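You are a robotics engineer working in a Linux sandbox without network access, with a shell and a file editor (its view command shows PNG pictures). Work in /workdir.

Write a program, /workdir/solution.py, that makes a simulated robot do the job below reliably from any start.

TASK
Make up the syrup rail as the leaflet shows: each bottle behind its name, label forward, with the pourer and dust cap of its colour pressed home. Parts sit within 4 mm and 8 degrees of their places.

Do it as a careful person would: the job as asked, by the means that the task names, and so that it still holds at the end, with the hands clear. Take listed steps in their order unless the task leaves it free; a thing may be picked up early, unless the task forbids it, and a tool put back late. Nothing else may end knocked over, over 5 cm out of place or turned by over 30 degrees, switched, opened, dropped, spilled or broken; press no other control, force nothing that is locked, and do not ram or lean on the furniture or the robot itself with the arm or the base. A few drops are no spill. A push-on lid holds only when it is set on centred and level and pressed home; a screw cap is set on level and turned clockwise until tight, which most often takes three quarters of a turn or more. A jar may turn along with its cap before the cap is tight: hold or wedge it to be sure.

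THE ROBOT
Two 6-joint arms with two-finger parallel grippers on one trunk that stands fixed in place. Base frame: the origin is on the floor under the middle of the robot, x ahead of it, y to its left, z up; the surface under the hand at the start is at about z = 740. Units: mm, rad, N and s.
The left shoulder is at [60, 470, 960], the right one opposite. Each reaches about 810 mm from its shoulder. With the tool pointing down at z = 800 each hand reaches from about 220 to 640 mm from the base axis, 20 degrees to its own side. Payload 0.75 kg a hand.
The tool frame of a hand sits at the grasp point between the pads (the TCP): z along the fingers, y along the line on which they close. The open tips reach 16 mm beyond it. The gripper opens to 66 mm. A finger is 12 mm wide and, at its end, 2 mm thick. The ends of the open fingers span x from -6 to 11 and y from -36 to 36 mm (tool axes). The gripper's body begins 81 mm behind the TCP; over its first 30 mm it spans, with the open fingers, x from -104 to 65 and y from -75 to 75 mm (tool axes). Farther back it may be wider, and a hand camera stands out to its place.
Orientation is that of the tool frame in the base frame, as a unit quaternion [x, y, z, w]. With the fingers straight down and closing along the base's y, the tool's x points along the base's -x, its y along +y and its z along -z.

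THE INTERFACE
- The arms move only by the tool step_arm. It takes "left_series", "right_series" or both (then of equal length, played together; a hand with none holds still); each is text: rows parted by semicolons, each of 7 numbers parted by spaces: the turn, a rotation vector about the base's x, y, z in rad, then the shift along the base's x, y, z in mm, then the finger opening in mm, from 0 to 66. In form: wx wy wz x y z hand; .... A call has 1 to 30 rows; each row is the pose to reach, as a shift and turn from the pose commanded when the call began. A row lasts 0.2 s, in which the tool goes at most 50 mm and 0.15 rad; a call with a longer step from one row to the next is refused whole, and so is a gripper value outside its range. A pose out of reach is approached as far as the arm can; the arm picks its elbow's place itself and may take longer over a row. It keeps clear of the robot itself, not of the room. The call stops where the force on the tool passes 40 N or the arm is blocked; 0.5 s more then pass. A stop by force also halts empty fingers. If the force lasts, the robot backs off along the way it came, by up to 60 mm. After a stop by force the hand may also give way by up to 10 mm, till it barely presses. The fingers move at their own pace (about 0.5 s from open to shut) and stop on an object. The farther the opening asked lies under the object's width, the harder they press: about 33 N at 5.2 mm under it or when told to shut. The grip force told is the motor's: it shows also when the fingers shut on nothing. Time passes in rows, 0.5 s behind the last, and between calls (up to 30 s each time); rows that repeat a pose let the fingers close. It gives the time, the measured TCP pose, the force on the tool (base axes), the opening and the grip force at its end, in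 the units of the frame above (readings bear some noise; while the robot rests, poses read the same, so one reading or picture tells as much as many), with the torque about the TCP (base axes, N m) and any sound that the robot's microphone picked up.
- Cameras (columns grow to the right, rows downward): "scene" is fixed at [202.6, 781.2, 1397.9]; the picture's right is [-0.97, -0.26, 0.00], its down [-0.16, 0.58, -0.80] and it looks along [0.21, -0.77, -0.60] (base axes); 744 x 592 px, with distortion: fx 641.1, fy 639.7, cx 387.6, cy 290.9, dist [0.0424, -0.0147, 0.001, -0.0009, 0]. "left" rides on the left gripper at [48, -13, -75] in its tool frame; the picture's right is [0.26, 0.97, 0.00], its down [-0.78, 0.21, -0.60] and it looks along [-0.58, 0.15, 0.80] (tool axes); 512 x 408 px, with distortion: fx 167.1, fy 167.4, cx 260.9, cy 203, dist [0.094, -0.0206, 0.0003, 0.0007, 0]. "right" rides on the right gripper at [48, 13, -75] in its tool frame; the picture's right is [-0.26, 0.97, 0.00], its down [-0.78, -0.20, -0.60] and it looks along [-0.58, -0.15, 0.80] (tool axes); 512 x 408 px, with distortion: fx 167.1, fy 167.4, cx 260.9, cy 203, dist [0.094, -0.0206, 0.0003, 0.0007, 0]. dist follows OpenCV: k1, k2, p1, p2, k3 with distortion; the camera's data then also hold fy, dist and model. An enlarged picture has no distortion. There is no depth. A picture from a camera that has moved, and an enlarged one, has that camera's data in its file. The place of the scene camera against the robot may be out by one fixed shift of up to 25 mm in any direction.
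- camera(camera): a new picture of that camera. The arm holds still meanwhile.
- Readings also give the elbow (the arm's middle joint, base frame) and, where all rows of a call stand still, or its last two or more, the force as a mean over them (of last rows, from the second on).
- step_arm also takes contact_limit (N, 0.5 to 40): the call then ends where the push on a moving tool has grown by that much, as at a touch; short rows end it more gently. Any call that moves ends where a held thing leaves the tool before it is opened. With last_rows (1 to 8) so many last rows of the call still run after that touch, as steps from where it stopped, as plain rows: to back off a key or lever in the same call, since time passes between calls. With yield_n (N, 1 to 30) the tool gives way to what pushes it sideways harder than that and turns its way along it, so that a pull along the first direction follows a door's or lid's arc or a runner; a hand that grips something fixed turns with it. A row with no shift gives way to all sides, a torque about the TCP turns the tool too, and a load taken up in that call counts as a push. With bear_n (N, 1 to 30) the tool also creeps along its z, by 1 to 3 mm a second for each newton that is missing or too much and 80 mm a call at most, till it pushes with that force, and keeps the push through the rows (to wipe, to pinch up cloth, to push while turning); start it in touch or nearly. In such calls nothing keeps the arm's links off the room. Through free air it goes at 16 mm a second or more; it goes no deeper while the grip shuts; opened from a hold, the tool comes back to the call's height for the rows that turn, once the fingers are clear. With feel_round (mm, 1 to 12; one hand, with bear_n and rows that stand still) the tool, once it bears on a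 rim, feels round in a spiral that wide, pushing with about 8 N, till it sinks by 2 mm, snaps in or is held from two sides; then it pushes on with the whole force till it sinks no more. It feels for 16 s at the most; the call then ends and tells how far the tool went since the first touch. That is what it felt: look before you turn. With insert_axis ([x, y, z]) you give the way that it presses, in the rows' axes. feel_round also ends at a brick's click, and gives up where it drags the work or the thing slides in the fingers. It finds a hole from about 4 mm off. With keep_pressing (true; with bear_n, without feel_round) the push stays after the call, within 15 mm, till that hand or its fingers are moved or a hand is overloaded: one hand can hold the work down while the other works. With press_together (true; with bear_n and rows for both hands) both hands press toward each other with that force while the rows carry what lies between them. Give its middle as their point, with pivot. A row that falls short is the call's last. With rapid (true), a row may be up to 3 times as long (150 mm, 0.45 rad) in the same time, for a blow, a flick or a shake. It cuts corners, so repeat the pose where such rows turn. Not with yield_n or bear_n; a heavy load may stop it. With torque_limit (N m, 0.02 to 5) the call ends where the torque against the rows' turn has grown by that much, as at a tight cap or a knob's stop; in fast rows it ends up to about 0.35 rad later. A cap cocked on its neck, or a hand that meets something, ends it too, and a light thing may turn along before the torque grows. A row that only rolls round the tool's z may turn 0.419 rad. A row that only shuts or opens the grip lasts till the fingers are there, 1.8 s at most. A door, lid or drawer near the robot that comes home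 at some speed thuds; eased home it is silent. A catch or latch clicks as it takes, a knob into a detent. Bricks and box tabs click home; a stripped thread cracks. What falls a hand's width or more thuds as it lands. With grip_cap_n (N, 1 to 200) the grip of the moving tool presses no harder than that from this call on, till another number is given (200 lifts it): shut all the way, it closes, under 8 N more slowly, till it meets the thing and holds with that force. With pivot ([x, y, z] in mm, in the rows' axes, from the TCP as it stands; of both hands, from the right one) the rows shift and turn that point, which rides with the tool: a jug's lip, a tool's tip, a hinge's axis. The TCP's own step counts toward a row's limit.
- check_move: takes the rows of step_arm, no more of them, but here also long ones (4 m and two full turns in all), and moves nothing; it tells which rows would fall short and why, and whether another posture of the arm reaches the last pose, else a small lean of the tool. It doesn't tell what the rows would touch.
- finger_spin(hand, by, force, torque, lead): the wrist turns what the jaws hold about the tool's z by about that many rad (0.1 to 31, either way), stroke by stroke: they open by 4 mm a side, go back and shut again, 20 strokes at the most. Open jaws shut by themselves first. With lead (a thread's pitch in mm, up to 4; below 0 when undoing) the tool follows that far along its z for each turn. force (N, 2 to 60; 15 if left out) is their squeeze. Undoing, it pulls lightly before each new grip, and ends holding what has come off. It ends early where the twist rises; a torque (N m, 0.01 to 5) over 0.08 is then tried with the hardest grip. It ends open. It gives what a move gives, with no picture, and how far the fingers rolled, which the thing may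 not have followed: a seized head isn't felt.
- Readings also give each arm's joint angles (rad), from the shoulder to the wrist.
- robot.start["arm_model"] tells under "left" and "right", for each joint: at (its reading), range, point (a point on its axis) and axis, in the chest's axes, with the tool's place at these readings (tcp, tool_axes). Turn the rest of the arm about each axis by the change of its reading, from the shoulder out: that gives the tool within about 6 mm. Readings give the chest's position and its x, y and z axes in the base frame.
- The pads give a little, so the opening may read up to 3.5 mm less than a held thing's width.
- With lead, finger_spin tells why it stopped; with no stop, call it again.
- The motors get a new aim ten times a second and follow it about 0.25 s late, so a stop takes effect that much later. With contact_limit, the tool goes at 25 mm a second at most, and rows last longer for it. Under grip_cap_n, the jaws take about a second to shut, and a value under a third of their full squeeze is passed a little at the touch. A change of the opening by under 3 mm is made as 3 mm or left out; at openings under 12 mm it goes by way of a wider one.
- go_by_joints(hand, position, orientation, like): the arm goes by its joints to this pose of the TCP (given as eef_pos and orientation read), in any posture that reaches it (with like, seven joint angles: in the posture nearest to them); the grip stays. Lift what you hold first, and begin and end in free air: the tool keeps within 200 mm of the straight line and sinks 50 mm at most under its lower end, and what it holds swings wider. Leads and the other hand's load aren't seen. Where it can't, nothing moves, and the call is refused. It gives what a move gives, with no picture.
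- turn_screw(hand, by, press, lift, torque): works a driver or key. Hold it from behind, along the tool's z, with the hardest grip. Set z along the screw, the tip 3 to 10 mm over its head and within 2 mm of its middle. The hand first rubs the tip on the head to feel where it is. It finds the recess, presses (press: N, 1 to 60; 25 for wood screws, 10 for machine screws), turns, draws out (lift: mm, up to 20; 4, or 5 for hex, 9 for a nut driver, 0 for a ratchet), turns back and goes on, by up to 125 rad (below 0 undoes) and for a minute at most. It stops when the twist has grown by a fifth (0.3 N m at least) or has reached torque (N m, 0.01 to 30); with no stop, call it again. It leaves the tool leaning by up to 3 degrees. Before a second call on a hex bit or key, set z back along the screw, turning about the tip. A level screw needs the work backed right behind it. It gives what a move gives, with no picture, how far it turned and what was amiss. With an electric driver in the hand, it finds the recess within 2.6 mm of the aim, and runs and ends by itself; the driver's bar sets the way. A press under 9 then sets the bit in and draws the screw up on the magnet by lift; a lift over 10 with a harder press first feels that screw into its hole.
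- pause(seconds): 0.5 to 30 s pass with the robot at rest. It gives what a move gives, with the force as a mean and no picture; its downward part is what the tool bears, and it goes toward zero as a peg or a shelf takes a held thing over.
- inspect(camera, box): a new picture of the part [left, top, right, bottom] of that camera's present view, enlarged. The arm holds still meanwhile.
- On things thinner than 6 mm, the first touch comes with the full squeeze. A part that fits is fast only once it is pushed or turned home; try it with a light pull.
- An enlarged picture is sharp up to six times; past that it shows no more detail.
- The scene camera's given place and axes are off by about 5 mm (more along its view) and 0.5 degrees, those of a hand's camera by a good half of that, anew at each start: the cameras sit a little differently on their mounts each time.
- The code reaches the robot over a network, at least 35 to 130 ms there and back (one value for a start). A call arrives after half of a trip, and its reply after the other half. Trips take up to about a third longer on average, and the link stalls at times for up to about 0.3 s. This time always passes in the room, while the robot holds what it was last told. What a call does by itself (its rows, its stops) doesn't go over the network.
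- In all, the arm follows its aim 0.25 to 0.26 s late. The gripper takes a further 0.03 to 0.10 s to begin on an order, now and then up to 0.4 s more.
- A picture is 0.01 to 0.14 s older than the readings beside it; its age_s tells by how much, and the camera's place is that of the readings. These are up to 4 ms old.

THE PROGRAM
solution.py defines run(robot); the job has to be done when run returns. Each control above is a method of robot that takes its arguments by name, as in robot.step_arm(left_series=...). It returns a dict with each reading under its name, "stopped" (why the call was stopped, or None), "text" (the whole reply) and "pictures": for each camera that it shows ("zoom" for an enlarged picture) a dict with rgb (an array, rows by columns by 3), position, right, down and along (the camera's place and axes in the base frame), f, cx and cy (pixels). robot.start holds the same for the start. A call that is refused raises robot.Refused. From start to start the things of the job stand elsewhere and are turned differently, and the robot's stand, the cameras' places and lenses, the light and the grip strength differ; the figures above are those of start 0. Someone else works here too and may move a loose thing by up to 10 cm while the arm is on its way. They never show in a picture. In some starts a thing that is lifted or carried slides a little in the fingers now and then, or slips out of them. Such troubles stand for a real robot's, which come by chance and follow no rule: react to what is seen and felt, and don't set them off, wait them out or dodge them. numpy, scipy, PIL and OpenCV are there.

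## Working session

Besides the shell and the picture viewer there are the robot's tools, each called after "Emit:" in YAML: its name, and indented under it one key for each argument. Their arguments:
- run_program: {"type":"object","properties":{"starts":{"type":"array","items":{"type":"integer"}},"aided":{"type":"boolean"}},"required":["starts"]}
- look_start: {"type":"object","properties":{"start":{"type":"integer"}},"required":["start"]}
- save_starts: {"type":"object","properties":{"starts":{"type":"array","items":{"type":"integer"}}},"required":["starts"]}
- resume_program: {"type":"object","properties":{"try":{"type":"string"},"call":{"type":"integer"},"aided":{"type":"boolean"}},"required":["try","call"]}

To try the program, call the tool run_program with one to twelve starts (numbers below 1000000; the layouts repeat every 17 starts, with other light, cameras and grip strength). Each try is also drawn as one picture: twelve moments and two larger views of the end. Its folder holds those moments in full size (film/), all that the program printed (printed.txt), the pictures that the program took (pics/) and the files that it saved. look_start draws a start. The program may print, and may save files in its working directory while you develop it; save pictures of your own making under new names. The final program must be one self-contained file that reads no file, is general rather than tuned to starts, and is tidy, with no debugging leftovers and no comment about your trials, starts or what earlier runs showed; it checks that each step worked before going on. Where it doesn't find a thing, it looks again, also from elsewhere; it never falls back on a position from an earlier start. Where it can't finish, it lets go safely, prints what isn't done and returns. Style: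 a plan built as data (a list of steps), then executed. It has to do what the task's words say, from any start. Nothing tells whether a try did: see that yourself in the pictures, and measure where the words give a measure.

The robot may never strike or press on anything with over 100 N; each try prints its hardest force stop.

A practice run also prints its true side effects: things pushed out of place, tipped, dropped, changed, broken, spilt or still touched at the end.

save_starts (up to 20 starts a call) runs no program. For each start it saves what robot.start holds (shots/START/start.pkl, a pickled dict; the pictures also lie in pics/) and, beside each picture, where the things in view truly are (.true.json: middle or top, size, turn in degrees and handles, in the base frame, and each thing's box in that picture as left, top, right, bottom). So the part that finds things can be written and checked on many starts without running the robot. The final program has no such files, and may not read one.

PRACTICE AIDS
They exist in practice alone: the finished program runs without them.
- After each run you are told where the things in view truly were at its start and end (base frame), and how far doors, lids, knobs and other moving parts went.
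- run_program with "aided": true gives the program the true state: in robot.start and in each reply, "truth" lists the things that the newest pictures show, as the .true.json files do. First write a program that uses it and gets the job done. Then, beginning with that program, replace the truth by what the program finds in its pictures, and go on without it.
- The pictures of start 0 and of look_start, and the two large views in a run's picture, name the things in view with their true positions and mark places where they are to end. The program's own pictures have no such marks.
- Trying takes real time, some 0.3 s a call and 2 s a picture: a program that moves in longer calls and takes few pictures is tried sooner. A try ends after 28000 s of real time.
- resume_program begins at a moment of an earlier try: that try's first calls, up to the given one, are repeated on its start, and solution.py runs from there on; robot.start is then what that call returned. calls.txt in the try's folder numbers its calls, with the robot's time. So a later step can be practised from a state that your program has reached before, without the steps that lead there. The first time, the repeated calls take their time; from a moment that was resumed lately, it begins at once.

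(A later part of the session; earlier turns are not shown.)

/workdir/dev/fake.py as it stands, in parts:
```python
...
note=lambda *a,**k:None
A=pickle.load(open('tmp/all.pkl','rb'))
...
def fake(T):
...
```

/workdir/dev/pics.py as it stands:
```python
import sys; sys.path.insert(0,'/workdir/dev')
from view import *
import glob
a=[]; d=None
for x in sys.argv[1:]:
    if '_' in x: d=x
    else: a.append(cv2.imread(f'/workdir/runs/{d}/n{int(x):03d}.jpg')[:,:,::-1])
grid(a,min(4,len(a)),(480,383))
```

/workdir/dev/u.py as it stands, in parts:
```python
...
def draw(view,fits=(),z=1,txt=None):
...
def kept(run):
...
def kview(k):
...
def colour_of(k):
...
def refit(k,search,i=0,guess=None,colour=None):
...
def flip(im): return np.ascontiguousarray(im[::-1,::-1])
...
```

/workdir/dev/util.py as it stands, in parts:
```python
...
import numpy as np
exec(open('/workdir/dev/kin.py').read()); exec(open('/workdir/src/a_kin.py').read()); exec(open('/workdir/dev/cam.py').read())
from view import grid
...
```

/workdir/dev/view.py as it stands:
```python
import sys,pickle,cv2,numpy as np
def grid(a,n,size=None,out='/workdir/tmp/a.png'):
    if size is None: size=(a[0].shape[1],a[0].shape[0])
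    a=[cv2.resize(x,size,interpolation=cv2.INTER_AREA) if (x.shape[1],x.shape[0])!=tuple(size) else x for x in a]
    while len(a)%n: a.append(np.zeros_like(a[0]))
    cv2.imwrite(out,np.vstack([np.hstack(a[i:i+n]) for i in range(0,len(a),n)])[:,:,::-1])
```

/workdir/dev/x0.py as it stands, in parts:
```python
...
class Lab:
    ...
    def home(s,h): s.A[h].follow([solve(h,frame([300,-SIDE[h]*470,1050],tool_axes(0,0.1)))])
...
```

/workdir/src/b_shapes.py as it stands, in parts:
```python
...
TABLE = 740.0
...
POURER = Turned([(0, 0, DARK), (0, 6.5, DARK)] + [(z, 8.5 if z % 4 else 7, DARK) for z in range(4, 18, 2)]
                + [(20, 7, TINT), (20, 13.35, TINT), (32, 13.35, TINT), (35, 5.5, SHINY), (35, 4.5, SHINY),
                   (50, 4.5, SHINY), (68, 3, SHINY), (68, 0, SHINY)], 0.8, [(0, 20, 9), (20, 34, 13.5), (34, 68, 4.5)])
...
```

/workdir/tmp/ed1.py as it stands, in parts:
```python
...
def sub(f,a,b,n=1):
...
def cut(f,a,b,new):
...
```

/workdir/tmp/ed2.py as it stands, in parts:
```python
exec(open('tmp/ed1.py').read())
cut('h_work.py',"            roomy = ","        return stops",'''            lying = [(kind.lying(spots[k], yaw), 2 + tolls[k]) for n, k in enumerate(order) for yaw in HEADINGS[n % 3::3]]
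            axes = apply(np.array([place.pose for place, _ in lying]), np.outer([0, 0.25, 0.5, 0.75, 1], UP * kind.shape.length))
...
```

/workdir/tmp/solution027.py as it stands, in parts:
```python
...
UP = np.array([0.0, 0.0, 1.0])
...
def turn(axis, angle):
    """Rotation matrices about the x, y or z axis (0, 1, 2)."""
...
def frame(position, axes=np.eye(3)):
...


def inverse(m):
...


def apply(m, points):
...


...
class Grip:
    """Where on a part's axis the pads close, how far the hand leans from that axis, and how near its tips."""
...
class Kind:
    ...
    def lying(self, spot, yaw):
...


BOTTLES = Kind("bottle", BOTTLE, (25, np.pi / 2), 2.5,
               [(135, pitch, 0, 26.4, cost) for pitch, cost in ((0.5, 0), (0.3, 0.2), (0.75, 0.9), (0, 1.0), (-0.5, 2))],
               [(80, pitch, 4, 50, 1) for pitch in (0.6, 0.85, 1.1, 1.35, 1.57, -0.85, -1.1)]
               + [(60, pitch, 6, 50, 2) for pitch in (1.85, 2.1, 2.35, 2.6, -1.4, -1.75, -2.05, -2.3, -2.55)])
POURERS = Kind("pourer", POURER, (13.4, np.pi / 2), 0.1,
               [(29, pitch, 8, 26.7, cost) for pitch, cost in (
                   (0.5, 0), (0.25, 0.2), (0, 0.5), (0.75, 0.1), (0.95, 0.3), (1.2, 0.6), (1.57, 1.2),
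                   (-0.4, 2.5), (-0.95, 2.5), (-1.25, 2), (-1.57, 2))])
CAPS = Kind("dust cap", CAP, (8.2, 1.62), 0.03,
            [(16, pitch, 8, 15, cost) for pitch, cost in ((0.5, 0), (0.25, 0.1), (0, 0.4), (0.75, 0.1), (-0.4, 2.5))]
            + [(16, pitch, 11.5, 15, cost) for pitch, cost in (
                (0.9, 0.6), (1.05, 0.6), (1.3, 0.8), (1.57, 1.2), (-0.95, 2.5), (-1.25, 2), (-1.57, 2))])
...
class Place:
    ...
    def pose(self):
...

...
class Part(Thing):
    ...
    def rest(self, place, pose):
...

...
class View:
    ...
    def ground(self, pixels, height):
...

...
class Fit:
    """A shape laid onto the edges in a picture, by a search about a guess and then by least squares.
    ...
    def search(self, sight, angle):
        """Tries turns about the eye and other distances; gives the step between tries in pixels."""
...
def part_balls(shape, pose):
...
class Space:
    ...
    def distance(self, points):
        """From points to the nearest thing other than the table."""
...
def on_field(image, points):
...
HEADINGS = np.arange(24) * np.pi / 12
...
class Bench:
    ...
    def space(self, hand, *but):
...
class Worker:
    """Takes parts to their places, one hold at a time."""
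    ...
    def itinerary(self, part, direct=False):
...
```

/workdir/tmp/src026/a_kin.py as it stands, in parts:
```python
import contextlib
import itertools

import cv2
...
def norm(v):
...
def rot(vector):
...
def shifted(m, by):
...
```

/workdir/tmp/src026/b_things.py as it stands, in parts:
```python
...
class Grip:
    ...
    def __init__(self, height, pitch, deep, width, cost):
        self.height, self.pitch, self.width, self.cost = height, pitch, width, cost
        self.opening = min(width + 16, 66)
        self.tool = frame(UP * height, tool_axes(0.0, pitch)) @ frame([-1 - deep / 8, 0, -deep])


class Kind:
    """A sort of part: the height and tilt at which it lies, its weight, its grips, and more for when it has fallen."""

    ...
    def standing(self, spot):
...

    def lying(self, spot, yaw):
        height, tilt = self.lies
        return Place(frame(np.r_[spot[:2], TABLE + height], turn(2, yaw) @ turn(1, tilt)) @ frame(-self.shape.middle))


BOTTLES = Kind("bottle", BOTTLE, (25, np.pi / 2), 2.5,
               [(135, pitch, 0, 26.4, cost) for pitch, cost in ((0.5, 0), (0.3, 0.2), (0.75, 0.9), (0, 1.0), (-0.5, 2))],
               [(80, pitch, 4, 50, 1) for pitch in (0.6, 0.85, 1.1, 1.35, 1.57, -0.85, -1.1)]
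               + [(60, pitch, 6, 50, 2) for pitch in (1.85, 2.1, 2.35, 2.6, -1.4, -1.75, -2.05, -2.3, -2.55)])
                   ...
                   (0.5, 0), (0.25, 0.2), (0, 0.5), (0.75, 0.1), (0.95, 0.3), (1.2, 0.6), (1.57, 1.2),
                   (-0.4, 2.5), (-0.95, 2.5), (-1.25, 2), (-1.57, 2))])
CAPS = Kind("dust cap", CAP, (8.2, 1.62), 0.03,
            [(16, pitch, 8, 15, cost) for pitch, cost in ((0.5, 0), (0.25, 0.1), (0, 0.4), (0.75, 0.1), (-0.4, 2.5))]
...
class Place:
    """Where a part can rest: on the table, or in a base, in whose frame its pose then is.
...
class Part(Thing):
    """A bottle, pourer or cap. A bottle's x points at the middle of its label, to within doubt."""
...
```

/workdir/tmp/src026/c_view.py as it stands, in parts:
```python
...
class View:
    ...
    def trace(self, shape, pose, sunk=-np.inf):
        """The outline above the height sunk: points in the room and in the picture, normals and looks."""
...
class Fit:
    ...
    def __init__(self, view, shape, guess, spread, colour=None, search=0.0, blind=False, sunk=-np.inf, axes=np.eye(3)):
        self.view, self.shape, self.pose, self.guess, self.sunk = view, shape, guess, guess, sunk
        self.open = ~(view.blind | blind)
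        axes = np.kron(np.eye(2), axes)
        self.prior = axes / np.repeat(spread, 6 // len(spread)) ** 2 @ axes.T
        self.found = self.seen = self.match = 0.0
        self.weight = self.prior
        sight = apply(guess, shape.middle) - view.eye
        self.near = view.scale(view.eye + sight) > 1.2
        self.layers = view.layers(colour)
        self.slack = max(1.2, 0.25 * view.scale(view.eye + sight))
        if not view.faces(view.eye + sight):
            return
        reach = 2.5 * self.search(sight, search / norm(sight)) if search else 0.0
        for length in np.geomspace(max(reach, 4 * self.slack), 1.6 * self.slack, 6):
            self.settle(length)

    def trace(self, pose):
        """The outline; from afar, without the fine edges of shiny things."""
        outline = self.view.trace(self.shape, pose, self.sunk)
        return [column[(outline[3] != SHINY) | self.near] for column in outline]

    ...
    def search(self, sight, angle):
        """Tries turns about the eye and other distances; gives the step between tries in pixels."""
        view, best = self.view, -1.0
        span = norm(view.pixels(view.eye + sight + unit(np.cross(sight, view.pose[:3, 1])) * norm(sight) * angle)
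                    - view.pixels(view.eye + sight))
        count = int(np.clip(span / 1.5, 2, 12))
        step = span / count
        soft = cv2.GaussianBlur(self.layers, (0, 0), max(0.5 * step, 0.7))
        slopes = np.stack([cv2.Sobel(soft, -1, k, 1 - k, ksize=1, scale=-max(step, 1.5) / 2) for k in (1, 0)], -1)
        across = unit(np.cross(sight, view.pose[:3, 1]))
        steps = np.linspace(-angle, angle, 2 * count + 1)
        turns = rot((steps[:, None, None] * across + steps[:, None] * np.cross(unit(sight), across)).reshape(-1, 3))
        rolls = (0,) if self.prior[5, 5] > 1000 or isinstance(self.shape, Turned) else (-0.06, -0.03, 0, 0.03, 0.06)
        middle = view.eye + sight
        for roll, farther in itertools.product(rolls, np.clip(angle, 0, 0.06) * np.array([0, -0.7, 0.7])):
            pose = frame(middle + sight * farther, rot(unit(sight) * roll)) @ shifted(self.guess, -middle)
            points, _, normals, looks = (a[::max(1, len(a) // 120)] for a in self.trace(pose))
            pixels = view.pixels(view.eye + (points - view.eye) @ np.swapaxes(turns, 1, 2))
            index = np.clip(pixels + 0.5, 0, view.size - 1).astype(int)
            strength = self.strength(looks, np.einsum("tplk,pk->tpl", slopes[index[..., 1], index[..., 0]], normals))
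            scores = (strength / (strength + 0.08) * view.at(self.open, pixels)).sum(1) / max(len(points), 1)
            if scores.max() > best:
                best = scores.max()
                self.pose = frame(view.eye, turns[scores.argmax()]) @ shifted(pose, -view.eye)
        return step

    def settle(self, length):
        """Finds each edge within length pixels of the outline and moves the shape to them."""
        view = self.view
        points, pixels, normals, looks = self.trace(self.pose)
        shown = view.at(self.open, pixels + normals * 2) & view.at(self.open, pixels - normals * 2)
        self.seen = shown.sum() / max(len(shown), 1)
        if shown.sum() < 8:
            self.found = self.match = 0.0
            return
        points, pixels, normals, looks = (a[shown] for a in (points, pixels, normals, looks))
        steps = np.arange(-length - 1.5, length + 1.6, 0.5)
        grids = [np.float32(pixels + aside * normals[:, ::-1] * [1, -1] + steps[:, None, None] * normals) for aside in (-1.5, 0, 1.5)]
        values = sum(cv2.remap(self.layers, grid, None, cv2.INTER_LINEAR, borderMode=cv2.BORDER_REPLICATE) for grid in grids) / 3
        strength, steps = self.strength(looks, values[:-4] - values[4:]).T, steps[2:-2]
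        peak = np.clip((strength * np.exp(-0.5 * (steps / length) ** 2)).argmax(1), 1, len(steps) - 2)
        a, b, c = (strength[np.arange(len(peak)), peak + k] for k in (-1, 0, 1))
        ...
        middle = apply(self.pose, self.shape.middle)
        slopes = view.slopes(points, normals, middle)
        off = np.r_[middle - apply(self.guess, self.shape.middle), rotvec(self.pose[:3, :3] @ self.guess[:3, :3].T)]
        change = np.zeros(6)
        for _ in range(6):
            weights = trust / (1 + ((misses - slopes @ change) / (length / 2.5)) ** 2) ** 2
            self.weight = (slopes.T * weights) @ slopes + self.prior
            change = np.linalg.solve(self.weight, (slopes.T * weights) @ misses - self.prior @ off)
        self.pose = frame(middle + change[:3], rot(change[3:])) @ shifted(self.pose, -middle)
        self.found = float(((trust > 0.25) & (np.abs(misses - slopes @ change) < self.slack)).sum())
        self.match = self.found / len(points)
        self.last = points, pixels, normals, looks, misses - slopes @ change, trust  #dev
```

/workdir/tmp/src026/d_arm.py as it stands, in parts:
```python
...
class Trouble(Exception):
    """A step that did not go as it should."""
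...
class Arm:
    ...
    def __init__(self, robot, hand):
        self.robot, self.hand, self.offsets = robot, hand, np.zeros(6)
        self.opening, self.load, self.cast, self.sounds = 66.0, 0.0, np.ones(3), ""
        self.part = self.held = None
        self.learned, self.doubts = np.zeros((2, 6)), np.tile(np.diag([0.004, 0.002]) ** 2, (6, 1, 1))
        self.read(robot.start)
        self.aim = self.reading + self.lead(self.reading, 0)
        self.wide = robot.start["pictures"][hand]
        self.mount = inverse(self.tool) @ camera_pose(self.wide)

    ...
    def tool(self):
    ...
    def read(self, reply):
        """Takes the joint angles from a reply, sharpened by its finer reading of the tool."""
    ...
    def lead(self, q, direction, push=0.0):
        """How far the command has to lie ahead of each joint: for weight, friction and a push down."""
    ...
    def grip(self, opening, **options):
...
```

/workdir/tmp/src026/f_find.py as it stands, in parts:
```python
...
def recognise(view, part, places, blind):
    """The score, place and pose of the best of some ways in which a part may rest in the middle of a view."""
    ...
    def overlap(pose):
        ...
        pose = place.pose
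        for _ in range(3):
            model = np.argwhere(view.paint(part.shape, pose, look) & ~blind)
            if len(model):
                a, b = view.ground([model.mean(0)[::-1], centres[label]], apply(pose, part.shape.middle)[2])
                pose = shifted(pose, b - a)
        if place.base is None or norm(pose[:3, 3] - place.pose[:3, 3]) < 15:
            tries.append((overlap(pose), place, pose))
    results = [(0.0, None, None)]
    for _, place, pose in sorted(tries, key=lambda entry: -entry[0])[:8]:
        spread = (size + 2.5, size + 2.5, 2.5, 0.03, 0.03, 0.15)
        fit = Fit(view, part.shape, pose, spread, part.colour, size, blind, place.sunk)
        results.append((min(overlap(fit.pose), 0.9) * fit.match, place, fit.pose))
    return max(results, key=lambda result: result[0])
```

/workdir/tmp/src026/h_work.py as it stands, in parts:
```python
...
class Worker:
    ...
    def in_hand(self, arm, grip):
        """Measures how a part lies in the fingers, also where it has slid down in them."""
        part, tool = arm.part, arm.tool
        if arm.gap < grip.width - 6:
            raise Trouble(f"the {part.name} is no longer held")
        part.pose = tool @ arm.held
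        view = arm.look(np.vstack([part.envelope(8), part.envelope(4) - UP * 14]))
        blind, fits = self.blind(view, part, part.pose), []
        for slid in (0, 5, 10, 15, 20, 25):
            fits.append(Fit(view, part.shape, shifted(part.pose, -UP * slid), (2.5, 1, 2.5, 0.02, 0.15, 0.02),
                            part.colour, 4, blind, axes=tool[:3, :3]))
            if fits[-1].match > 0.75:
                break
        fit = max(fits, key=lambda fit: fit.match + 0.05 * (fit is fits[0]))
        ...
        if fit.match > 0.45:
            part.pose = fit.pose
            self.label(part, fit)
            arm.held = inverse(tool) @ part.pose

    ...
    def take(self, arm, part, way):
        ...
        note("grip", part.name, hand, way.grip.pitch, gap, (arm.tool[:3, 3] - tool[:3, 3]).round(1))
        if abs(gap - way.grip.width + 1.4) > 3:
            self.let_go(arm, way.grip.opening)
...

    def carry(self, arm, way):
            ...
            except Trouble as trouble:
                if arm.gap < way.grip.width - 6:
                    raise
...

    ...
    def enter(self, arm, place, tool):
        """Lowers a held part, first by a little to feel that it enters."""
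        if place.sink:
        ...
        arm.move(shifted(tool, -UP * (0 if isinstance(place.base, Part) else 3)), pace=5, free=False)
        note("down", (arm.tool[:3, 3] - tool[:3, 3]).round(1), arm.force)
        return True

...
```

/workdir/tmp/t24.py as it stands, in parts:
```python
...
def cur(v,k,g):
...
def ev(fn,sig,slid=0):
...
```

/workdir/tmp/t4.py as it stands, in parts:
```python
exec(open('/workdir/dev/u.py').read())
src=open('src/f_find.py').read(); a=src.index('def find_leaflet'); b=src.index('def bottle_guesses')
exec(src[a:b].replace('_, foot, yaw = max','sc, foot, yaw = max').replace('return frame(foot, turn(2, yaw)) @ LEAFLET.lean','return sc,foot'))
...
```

```bash
cd /workdir; python3 - <<'E'
exec(open('tmp/ed1.py').read())
sub('d_arm.py','''                self.aim = self.reading
                return self.stopped or "it fell short"''','''                self.aim = self.reading + self.lead(self.reading, 0)
                return self.stopped or "it fell short"''')
sub('h_work.py','''        note("down", (arm.tool[:3, 3] - tool[:3, 3]).round(1), arm.force)
        return True''','''        note("down", (arm.tool[:3, 3] - tool[:3, 3]).round(1), arm.force)
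        return arm.tool[2, 3] - tool[2, 3] < 9''')
sub('h_work.py','"""Lowers a held part, first by a little to feel that it enters."""','"""Lowers a held part, first by a little to feel that it enters; tells whether it went down."""')
sub('h_work.py','if abs(gap - way.grip.width + 1.4) > 3:','if not 0.85 * way.grip.width - 2 < gap < way.grip.width + 1.6:')
sub('h_work.py','''        if arm.gap < grip.width - 6:
            raise Trouble(f"the {part.name} is no''','''        if not grip.holds(arm.gap):
            raise Trouble(f"the {part.name} is no''')
sub('h_work.py','if arm.gap < way.grip.width - 6:','if not way.grip.holds(arm.gap):')
sub('h_work.py','if not 0.85 * way.grip.width - 2 < gap < way.grip.width + 1.6:','if not way.grip.holds(gap):')
sub('b_things.py','''@ frame([-1 - deep / 8, 0, -deep])
''','''@ frame([-1 - deep / 8, 0, -deep])

    def holds(self, gap):
        return 0.88 * self.width - 2.5 < gap < self.width + 1.6
''')
E
cat dev/fake.py tmp/t12.py; python3 - <<'E'
import re,glob,numpy as np,collections,pickle
S=collections.defaultdict(list)
for f in glob.glob('/workdir/runs/02[456]*/log.txt'):
    for l in open(f):
        m=re.search(r' grip \w+ (\w+).* (left|right) (\S+) (\S+) \[',l)
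        if m: S[m[1]].append(float(m[4]))
for k in S: print(k,np.percentile(S[k],[0,1,5,50,95,99,100]))
E
```

```text
exec(open('/workdir/dev/u.py').read())
note=lambda *a,**k:None
A=pickle.load(open('tmp/all.pkl','rb'))
class Arm0:
    def __init__(s,r,h): s.hand=h
Arm=Arm0
def fake(T):
    b=Bench(None); P=lambda t,z:frame(np.r_[t['centre'][:2],z],turn(2,np.radians(t['yaw'])))
    b.rail.pose=P(T['bottle rail'],772); b.block.pose=P(T['blue pourer'],758); b.rail.sure=b.block.sure=True
    xs=[t['centre'][0] for t in T.values()]; front=min(min(xs)-35,345)
    b.top=np.minimum(np.minimum(FIELD[...,0]-front,front+580-FIELD[...,0]),520-np.abs(FIELD[...,1]-b.rail.pose[1,3]))
    b.leaflet.pose=frame([max(front+365,b.rail.pose[0,3]+95),b.rail.pose[1,3],740],turn(2,-np.pi/2))@LEAFLET.lean; b.leaflet.sure=True
    b.zones=[((front+520,-1200,700),(1400,1200,1600))]
    for p in b.parts:
        t=T[p.name]; c=np.array(t['centre'])
        if t['tilt']>45: pl=p.kind.lying(c,np.radians(t['yaw'])); p.rest(pl,pl.pose)
        else: pl=b.rests(p,c)[0]; p.rest(pl,pl.pose@frame(0*UP,turn(2,np.radians(t['yaw']-90))))
    return b
exec(open('/workdir/dev/fake.py').read())
rng=np.random.default_rng(int(sys.argv[1])); n=ok=later=0; t0=time.time()
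while n<int(sys.argv[2]):
    s=rng.integers(17); b=fake(A[s]); w=Worker(b); B=[p for p in b.parts if p.kind is BOTTLES]; p=B[rng.integers(5)]
    out=heading(p.pose[:3,3]-SHOULDER['left' if p.pose[1,3]>0 else 'right']); yaw=out+rng.normal(0,1.0)
    c=p.pose[:3,3]+level(yaw)*rng.uniform(60,100)+np.r_[rng.normal(0,20,2),0]
    pl=BOTTLES.lying(c,yaw); p.rest(pl,pl.pose)
    bl=part_balls(BOTTLE,p.pose)
    if (b.space('left',p).distance(bl[:,:3])-bl[:,3]).min()<0 or on_field(b.top,c)<30: continue
    n+=1; way=w.itinerary(p); tag=''
    if np.isinf(way.cost):
        for o in B:
            if o is not p: o.rest(o.home,o.home.pose); o.seated=True
        way=w.itinerary(p); tag='later'
    if np.isinf(way.cost):
        d=min(norm((c-SHOULDER[h])[:2]) for h in HANDS)
        print('FAIL',s,c[:2].round(),'dist',round(d),'rel yaw',round(np.degrees(wrap(yaw-out))),'room',round((b.space('left',p).distance(bl[:,:3])-bl[:,3]).min()),flush=True)
    else: ok+=1; later+=bool(tag)
print(n,ok,later,round(time.time()-t0))
bottle [23.9   24.    24.1   24.6   25.    46.764 48.3  ]
pourer [24.7   25.036 25.18  25.2   25.5   25.5   25.5  ]
dust [13.6 13.6 13.7 13.9 14.1 14.1 14.1]
```

```bash
cd /workdir; cat > tmp/t27.py <<'E'
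exec(open('/workdir/dev/fake.py').read())
kind={'P':POURERS,'C':CAPS}[sys.argv[1]]; rng=np.random.default_rng(5); t0=time.time()
V={'P':[[], [(44,p,11.5,9,2) for p in(.6,1.,1.57,-1.,-1.57,2.1,-2.1)], [(29,p,11.5,26.7,2) for p in(.7,1.9,2.2,2.5,-1.9,-2.2,-2.5,-.7)],
  [(44,p,11.5,9,2) for p in(.6,1.,1.57,-1.,-1.57,2.1,-2.1)]+[(29,p,11.5,26.7,2) for p in(.7,1.9,2.2,2.5,-1.9,-2.2,-2.5,-.7)]],
   'C':[[],[(16,p,11.5,15,2) for p in(1.9,2.2,2.5,-1.9,-2.2,-2.5,-.7)]]}[sys.argv[1]]
R=[]
while len(R)<int(sys.argv[2]):
    s=rng.integers(17); b=fake(A[s]); w=Worker(b)
    for o in b.parts:
        if o.kind is BOTTLES or (kind is CAPS and o.kind is POURERS): o.rest(o.home,o.home.pose); o.seated=True
    B=[p for p in b.parts if p.kind is kind]; p=B[rng.integers(5)]
    c=p.pose[:3,3]+np.r_[rng.normal(0,45,2),0]; pl=kind.lying(c,rng.uniform(0,6.28)); p.rest(pl,pl.pose)
    bl=part_balls(p.shape,p.pose); room=(b.space('left',p).distance(bl[:,:3])-bl[:,3]).min()
    if room<-1 or on_field(b.top,c)<10: continue
    r=[]
    for v in V:
        kind.fallen=[Grip(*g) for g in v]; r.append(w.itinerary(p).cost)
    if np.isinf(r[-1]):
        for o in B:
            if o is not p: o.rest(o.home,o.home.pose); o.seated=True
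        r.append(w.itinerary(p).cost)
    else: r.append(r[-1])
    R.append(r)
    if np.isinf(r[0]): print(s,c[:2].round(),'room',round(room),'rail',apply(inverse(b.rail.pose),c)[:2].round(),np.round(r),flush=True)
print(np.isfinite(R).mean(0),round(time.time()-t0))
E
OMP_NUM_THREADS=1 python3 tmp/t27.py P 40 > tmp/o1 & OMP_NUM_THREADS=1 python3 tmp/t27.py C 40 > tmp/o2; wait; cat tmp/o1 tmp/o2
```

```text
15 [ 317. -349.] room 3 rail [ 257. -156.] [inf  9. 19.  9.  9.]
16 [ 421. -205.] room 0 rail [146. -63.] [inf inf 20. 20. 20.]
15 [ 407. -306.] room 0 rail [193. -80.] [inf 19. 20. 19. 19.]
15 [ 444. -165.] room 25 rail [ 46. -81.] [inf  9. 17.  9.  9.]
8 [ 500. -357.] room 2 rail [213. -27.] [inf  8. inf  8.  8.]
2 [ 481. -133.] room 8 rail [100. -66.] [inf 10. inf 10. 10.]
14 [ 464. -325.] room 1 rail [216. -91.] [inf  9. inf  9.  9.]
5 [420. -16.] room 2 rail [ 83. -62.] [inf inf inf inf inf]
8 [ 449. -339.] room 7 rail [192. -77.] [inf 10. inf 10. 10.]
16 [ 375. -342.] room 0 rail [ 273. -132.] [inf 17. 19. 17. 17.]
[0.75 0.95 0.88 0.97 0.97] 423
13 [508.  88.] room 4 rail [-179.  -70.] [inf inf 23.]
[0.97 0.97 1.  ] 362
```

```bash
cd /workdir; python3 - <<'E'
exec(open('tmp/ed1.py').read())
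sub('b_things.py','''(-0.4, 2.5), (-0.95, 2.5), (-1.25, 2), (-1.57, 2))])
CAPS''','''(-0.4, 2.5), (-0.95, 2.5), (-1.25, 2), (-1.57, 2))],
               [(44, pitch, 11, 9, 5) for pitch in (0.6, 1.0, 1.57, 2.1, -1.0, -1.57, -2.1)])
CAPS''')
cut('b_things.py','    def lying(','\n\nBOTTLES =','''    def lying(self, spot, yaw, lies=None):
        height, tilt = lies or self.lies
        return Place(frame(np.r_[spot[:2], TABLE + height], turn(2, yaw) @ turn(1, tilt)) @ frame(-self.shape.middle))

    def askew(self, spot):
        """Places at any tilt, also propped up or on top of something."""
        return [self.lying(spot, yaw, (height, tilt)) for height in (16, 34) for tilt in np.linspace(0, np.pi, 9)
                for yaw in np.linspace(0, 2 * np.pi, 1 + int(20 * np.sin(tilt)), endpoint=False)]
''')
cut('f_find.py','''    results = [(0.0, None, None)]''',None,'''    results, askew = [(0.0, None, None)], len(places) > 100
    spread = (9, 9, 9, 0.25, 0.25, 0.25) if askew else (size + 2.5, size + 2.5, 2.5, 0.03, 0.03, 0.15)
    for _, place, pose in sorted(tries, key=lambda entry: -entry[0])[:max(8, len(places) // 5)]:
        fit = Fit(view, part.shape, pose, spread, part.colour, size, blind, place.sunk)
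        results.append((min(overlap(fit.pose), 0.9) * fit.match, place, fit.pose))
    return max(results, key=lambda result: result[0])
''')
E
cat > tmp/t28.py <<'E'
exec(open('dev/u.py').read())
a=[]
for run,ns,c in (('026_start21',(81,82,88,90),(405,-170,774)),('026_start28',(106,108,111,112),(381,-319,778)),('026_start31',(101,102,103),(378,-412,757)),('026_start26',(101,),(670,-538,753))):
    K=kept(run)[1]
    for n in ns:
        k=K[n]; v=kview(k); p=Part(POURERS,colour_of(k),None); pt=v.ground(v.size/2,755); t0=time.time()
        s0=recognise(v,p,[POURERS.standing(pt)]+[POURERS.lying(pt,y) for y in HEADINGS],v.blind)[0]
        s,pl,pose=recognise(v,p,POURERS.askew(pt),v.blind)
        print(run,n,round(s0,2),round(s,2),(apply(pose,POURER.middle)-c).round(1),round(np.degrees(np.arccos(pose[2,2]))),round(time.time()-t0,1))
        a.append(flip(draw(v,[(POURER,pose)])))
grid(a,6,(330,263))
E
python3 tmp/t28.py
```

```text
026_start21 81 0.34 0.52 [ 6.8 -3.4 -0.2] 92 4.9
026_start21 82 0.28 0.38 [ 4.7  3.7 -7.7] 87 5.5
026_start21 88 0.36 0.4 [  6.5 -10.1 -10.2] 110 4.0
026_start21 90 0.25 0.54 [ 7.5 -1.5  3.5] 84 5.4
026_start28 106 0.17 0.6 [-6.  -0.9  1.9] 54 4.1
026_start28 108 0.2 0.62 [-4.2 -0.1  1.3] 54 5.0
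026_start28 111 0.32 0.78 [-4.9 -0.1  1.3] 55 4.6
026_start28 112 0.19 0.6 [-5.4 -0.3  1.9] 54 5.4
026_start31 101 0.33 0.71 [3.8 3.3 0. ] 70 4.5
026_start31 102 0.51 0.8 [3.  2.3 0.6] 70 5.2
026_start31 103 0.5 0.67 [3.5 1.8 0.3] 70 4.6
026_start26 101 0.68 0.68 [15.7  5.4 -1.7] 92 4.9
```

View /workdir/tmp/a.png

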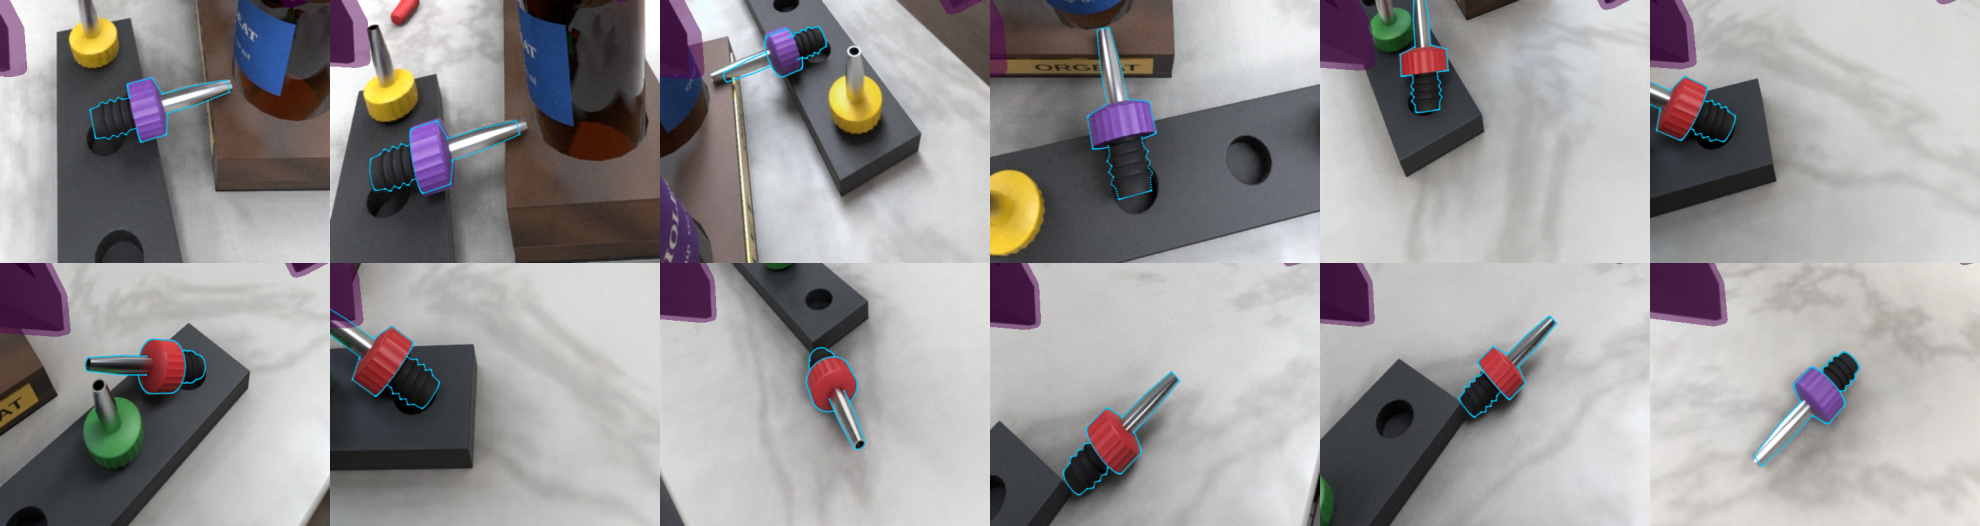

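```bash
cd /workdir; cat > tmp/t29.py <<'E'
exec(open('dev/u.py').read())
R=[]
for d in sorted(glob.glob('runs/02[456]_*/keep.pkl')):
    for k in pickle.load(open(d,'rb'))[1]:
        if k['a'][0]=='rest' and k['fits'][0]['guess'][2,2]<.5 and k['fits'][0]['shape']!='CAP':
            fs=[refit(k,s) for s in(12,23)]; R.append([float(k['a'][2])]+[f.match for f in fs]); print(d[5:16],k['n'],k['a'][1],np.round(R[-1],2)) if max(R[-1][1:])<.75 else 0
print(len(R),np.mean(R,0))
E
python3 tmp/t29.py; sed -i 's/ > 1000 or isinstance(self.shape, Turned) else/ > 1000 else/' src/c_view.py; python3 tmp/t29.py
```

```text
026_start18 69 orgeat bottle [0.6  0.6  0.58]
026_start26 100 purple pourer [0.63 0.71 0.46]
026_start26 109 purple pourer [0.65 0.75 0.48]
026_start31 47 berry bottle [0.61 0.57 0.6 ]
026_start31 48 berry bottle [0.7  0.69 0.73]
026_start31 104 red pourer [0.38 0.29 0.39]
026_start31 107 red pourer [0.23 0.24 0.25]
026_start31 110 red pourer [0.39 0.3  0.44]
026_start31 113 red pourer [0.27 0.24 0.24]
026_start31 116 red pourer [0.27 0.16 0.28]
026_start31 120 red pourer [0.19 0.19 0.29]
026_start31 123 red pourer [0.37 0.3  0.4 ]
026_start31 126 red pourer [0.21 0.19 0.31]
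026_start31 129 red pourer [0.4  0.28 0.45]
026_start31 132 red pourer [0.18 0.17 0.27]
026_start31 135 red pourer [0.44 0.26 0.4 ]
026_start31 138 red pourer [0.26 0.2  0.26]
026_start31 141 red pourer [0.28 0.18 0.27]
49 [0.63 0.67 0.66]
024_start13 92 yellow pourer [0.76 0.41 0.42]
026_start26 100 purple pourer [0.63 0.42 0.44]
026_start26 109 purple pourer [0.65 0.45 0.46]
026_start28 35 violet bottle [0.89 0.41 0.52]
026_start31 47 berry bottle [0.61 0.57 0.6 ]
026_start31 48 berry bottle [0.7  0.69 0.73]
026_start31 104 red pourer [0.38 0.29 0.44]
026_start31 107 red pourer [0.23 0.32 0.43]
026_start31 110 red pourer [0.39 0.32 0.4 ]
026_start31 113 red pourer [0.27 0.24 0.41]
026_start31 116 red pourer [0.27 0.22 0.31]
026_start31 120 red pourer [0.19 0.25 0.22]
026_start31 123 red pourer [0.37 0.29 0.46]
026_start31 126 red pourer [0.21 0.26 0.37]
026_start31 129 red pourer [0.4  0.28 0.49]
026_start31 132 red pourer [0.18 0.27 0.43]
026_start31 135 red pourer [0.44 0.28 0.4 ]
026_start31 138 red pourer [0.26 0.27 0.44]
026_start31 141 red pourer [0.28 0.3  0.3 ]
49 [0.63 0.66 0.67]
```

```bash
cd /workdir; python3 - <<'E'
exec(open('tmp/ed1.py').read())
sub('c_view.py',' > 1000 else (-0.06',' > 1000 or isinstance(self.shape, Turned) else (-0.06')
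sub('a_kin.py','import contextlib\n','import contextlib\nimport copy\n')
cut('c_view.py','''        reach = 2.5 * self.search(''','''    def trace(self, pose):''','''        self.close_in(2.5 * self.search(sight, search / norm(sight)) if search else 0.0)

    def close_in(self, reach):
        for length in np.geomspace(max(reach, 4 * self.slack), 1.6 * self.slack, 6):
            self.settle(length)

    def move(self, change):
        middle = apply(self.pose, self.shape.middle)
        self.pose = frame(middle + change[:3], rot(change[3:])) @ shifted(self.pose, -middle)

    def polished(self):
        """The best of this fit and of others that start from poses scattered about it."""
        best, scatter = self, np.linalg.inv(self.prior + np.diag([0.3] * 3 + [150] * 3))
        for change in np.random.default_rng(0).multivariate_normal(np.zeros(6), scatter, 30):
            if not 0.15 < best.match < 0.8:
                break
            other = copy.copy(best)
            other.move(change)
            other.close_in(0)
            if other.match > best.match + 0.02:
                best = other
        return best

''')
sub('c_view.py','''        self.pose = frame(middle + change[:3], rot(change[3:])) @ shifted(self.pose, -middle)
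        self.found = float(((trust > 0.25) & (np.abs(misses - slopes @ change) < self.slack)).sum())
        self.match = self.found / len(points)
''','''        self.move(change)
        self.match = np.mean((trust > 0.25) & (np.abs(misses - slopes @ change) < self.slack))
''')
sub('c_view.py','self.found = self.seen = self.match = 0.0','self.seen = self.match = 0.0')
sub('c_view.py','self.found = self.match = 0.0','self.match = 0.0')
E
cat > tmp/t29.py <<'E'
exec(open('dev/u.py').read())
R=[]
for d in sorted(glob.glob('runs/02[456]_*/keep.pkl')):
    for k in pickle.load(open(d,'rb'))[1]:
        if k['a'][0]=='rest' and k['fits'][0]['guess'][2,2]<.5 and k['fits'][0]['shape']!='CAP':
            F=k['fits'][0]; t0=time.time(); f=Fit(kview(k),globals()[F['shape']],F['guess'],(6,6,4,.15,.15,.15),colour_of(k),12); g=f.polished(); R.append([float(k['a'][2]),f.match,g.match]); print(d[5:16],k['n'],k['a'][1],np.round(R[-1],2),round(np.degrees(np.arccos(g.pose[2,2]))),round(time.time()-t0,1)) if R[-1][1]<.75 else 0
print(len(R),np.mean(R,0))
E
python3 tmp/t29.py
```

```text
026_start18 69 orgeat bottle [0.6  0.63 0.92] 91 0.2
026_start26 100 purple pourer [0.63 0.73 0.75] 91 0.8
026_start26 109 purple pourer [0.65 0.75 0.75] 91 0.8
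026_start28 35 violet bottle [0.89 0.49 0.9 ] 80 0.2
026_start31 47 berry bottle [0.61 0.74 0.82] 93 0.4
026_start31 48 berry bottle [0.7  0.69 0.72] 91 0.5
026_start31 104 red pourer [0.38 0.52 0.84] 71 0.2
026_start31 107 red pourer [0.23 0.42 0.87] 71 0.2
026_start31 110 red pourer [0.39 0.35 0.84] 71 0.2
026_start31 113 red pourer [0.27 0.51 0.85] 71 0.2
026_start31 116 red pourer [0.27 0.21 0.85] 71 0.4
026_start31 120 red pourer [0.19 0.4  0.84] 71 0.2
026_start31 123 red pourer [0.37 0.52 0.83] 71 0.1
026_start31 126 red pourer [0.21 0.4  0.85] 71 0.2
026_start31 129 red pourer [0.4  0.52 0.86] 70 0.1
026_start31 132 red pourer [0.18 0.33 0.85] 71 0.2
026_start31 135 red pourer [0.44 0.5  0.83] 71 0.1
026_start31 138 red pourer [0.26 0.34 0.85] 71 0.2
026_start31 141 red pourer [0.28 0.35 0.86] 71 0.2
49 [0.63 0.72 0.85]
```

```bash
cd /workdir; cat > tmp/t30.py <<'E'
exec(open('dev/u.py').read())
import collections
S=collections.defaultdict(list)
for d in sorted(glob.glob('runs/02[456]_*/keep.pkl')):
    for k in pickle.load(open(d,'rb'))[1]:
        if k['a'][0] in('rest','again','target') and float(k['a'][2])<.72 and not('start31' in d and 'red' in k['a'][1]):
            F=k['fits'][0]; f=refit(k,12 if k['a'][0]!='target' else 5); g=f.polished()
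            if float(k['a'][2])<.5: print(d[5:16],k['n'],*k['a'][:3],round(f.match,2),round(g.match,2))
            else: S[k['a'][0],F['shape']].append([f.match,g.match,norm(apply(g.pose,UP*g.shape.length if hasattr(g.shape,'length') else 0*UP)-apply(f.pose,UP*g.shape.length if hasattr(g.shape,'length') else 0*UP))])
for k,v in S.items(): print(k,len(v),np.mean(v,0),np.percentile(np.array(v)[:,2],[50,90,100]))
E
cat > tmp/t31.py <<'E'
__name__='x'; exec(open('tmp/t24.py').read())
def pol(v,k,g): return cur(v,k,g).polished()
def pol2(v,k,g):
    fits=[]
    for slid in(0,5,10,15,20,25):
        f=F(v,k,shifted(g,-UP*slid)); fits.append(f.polished() if slid==0 else f)
        if fits[-1].match>.75: break
    return max(fits,key=lambda f:f.match+.05*(f is fits[0]))
for fn in(pol,pol2):
    for sig,slid in((1.8,0),(1,7)): ev(fn,sig,slid)
E
OMP_NUM_THREADS=1 python3 tmp/t30.py > tmp/o1 & OMP_NUM_THREADS=1 python3 tmp/t31.py > tmp/o2; wait; cat tmp/o1 tmp/o2
```

```text
024_start10 52 target rail 0.0 0.0 0.0
024_start11 46 target rail 0.0 0.0 0.0
024_start14 50 target rail 0.0 0.0 0.0
024_start16 119 target purple pourer 0.31 0.93 0.93
024_start2/ 121 rest green dust cap 0.11 0.04 0.04
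024_start6/ 100 rest yellow dust cap 0.04 0.04 0.04
024_start8/ 70 target rail 0.0 0.0 0.0
024_start8/ 139 target yellow pourer 0.45 0.86 0.86
024_start9/ 118 target mint bottle 0.0 0.0 0.0
024_start9/ 135 rest red dust cap 0.0 0.0 0.0
025_start24 137 rest red dust cap 0.0 0.0 0.0
025_start25 60 target rail 0.0 0.0 0.0
025_start29 50 target rail 0.0 0.0 0.0
025_start29 53 target rail 0.0 0.0 0.0
025_start29 116 target honey bottle 0.0 0.0 0.0
025_start29 118 target honey bottle 0.0 0.0 0.0
025_start32 68 target rail 0.0 0.0 0.0
025_start32 71 target rail 0.0 0.0 0.0
025_start32 110 target mint bottle 0.0 0.0 0.0
026_start21 80 again purple pourer 0.19 0.18 0.18
026_start21 99 again purple pourer 0.12 0.17 0.21
026_start22 67 again yellow pourer 0.11 0.05 0.05
026_start26 76 target rail 0.0 0.0 0.0
026_start26 96 rest purple pourer 0.18 0.17 0.2
026_start26 97 again purple pourer 0.33 0.35 0.35
026_start26 102 rest purple pourer 0.44 0.81 0.81
026_start26 104 rest purple pourer 0.39 0.81 0.81
026_start26 106 rest purple pourer 0.45 0.84 0.84
026_start26 116 target violet bottle 0.0 0.0 0.0
026_start26 117 again purple pourer 0.33 0.32 0.32
026_start26 136 again purple pourer 0.34 0.35 0.35
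026_start27 56 target rail 0.0 0.0 0.0
026_start27 59 target rail 0.0 0.0 0.0
026_start27 98 again purple pourer 0.1 0.1 0.1
026_start27 110 again purple pourer 0.11 0.15 0.15
026_start28 62 target rail 0.0 0.0 0.0
026_start28 105 again red pourer 0.3 0.29 0.37
026_start28 123 again red pourer 0.28 0.29 0.29
026_start31 64 target rail 0.0 0.0 0.0
026_start31 67 target rail 0.0 0.0 0.0
('target', 'POURER') 25 [0.73 0.78 0.86] [0.   2.64 4.88]
('rest', 'BOTTLE') 9 [0.66 0.73 2.23] [0.   6.77 9.21]
('target', 'BOTTLE') 13 [0.68 0.7  0.4 ] [0.   0.57 4.24]
('rest', 'POURER') 18 [0.86 0.86 0.  ] [0. 0. 0.]
('target', 'RAIL') 6 [0.71 0.79 1.1 ] [0.44 2.85 3.69]
('again', 'BOTTLE') 1 [0.64 0.72 1.81] [1.81 1.81 1.81]
pol 1.8 0 err [0.01 0.04 0.42 0.73 0.98] match [0.65 0.7  0.74 0.83] 72
pol 1 7 err [0.02 0.05 0.32 0.79 1.01] match [0.65 0.68 0.74 0.83] 75
pol2 1.8 0 err [0.01 0.04 0.39 0.73 0.98] match [0.65 0.7  0.75 0.83] 70
pol2 1 7 err [0.02 0.06 0.28 0.8  1.01] match [0.65 0.68 0.74 0.83] 85
```

```bash
cd /workdir; python3 dev/pics.py 024_start9 118 025_start29 116 50 024_start10 52 025_start32 68 110 026_start31 64 026_start27 56; dev/lg 025_start29 -B4 -A12 "#116"; dev/lg 025_start32 -B4 -A14 "#68"
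```

```text
974 held yellowP 0.78 0.82 [3.9 0.1 8.3] [-0.1 -0.3 0.] #114
974 stop home [544. -28. 875.] 1.0 
974 vantage 0.6 [32. 13. 0.] 0.9 [0. 0. 0.] hover [np.float64(0.9)] 
983 held yellowP 0.67 0.83 [4. 0.2 8.2] [-0.2 -0.3 -0.] SLID #115
983 target honeyB 0.0 0.0 [0. 0. 0.] #116
994 held yellowP 0.68 0.82 [4. 0.2 8.3] [-0.1 0.2 0.] #117
994 target honeyB 0.0 0.0 [0. 0. 0.] #118
1002 TRUE [0. 2.] arm [-0.3 -0.1] 
1004 enter [-0.4 2.8 -4.3] [5.5 8. -2.] 
1006 down [-0.3 3. 15.7] [-0.2 2.5 3.2] 
1007 press 8 [-0.5 2.6 15.5] [5.5 9.8 7.3] 
1008 press 11 [-0.5 1.9 15.4] [4.7 7.7 9.3] 
1009 press 14 [-0.7 1.8 15.3] [4.5 4.9 14.3] 
1011 press 17 [-0.8 1.5 15.3] [6.7 10.4 15.2] 
1012 press 20 [-0.8 1.4 15.2] [6.7 8.8 19.8] 
1013 press 23 [-1.3 0.7 15.6] [8.8 11.2 22.2] 
1014 press 26 [-1.5 0.7 15.4] [7.7 8.1 25.7] 
590 stop home [578. 0. 750.] 1.0 
590 vantage 2.0 [-106. 44. 0.] 2.3 [-32. 13. 0.] hover [np.float64(7.1)] 
599 held mintB 0.97 0.57 [6.4 -0.3 1.2] [0.3 -0.3 -0.] #67
599 label 40 [-0.4 1.1 1.6] 
599 target rail 0.0 0.0 [0. 0. 0.] #68
602 held mintB 0.89 0.57 [6.8 -0.2 0.6] [-0.3 0.2 0.] #69
602 label 41 [0.1 0.6 1.1] 
612 TRUE [4.7 2.] arm [5.2 2.8] 
616 enter [3. 0.9 1.] [15.8 11. 14.1] 
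620 held mintB 0.94 0.58 [6.2 -0.3 1.3] [0. 0.3 0.] #70
620 label 40 [-0.1 0.6 0.6] 
620 target rail 0.0 0.0 [0. 0. 0.] #71
622 held mintB 0.88 0.58 [6.5 -0.2 0.9] [-0.4 0.1 0.] #72
622 label 40 [-0.3 0.6 0.6] 
628 TRUE [-0.3 0.] arm [-0.2 -0.5] 
630 enter [-1.3 -0.8 -9.2] [-8.9 -5.8 -2.5] 
632 down [0. -0. 1.3] [-9.3 -6.1 -0.4] 
636 rest mintB 0.91 0.89 [-0.2 -2.1 0.1] #73
636 label 42 [0.1 1.1 3.4] 
```

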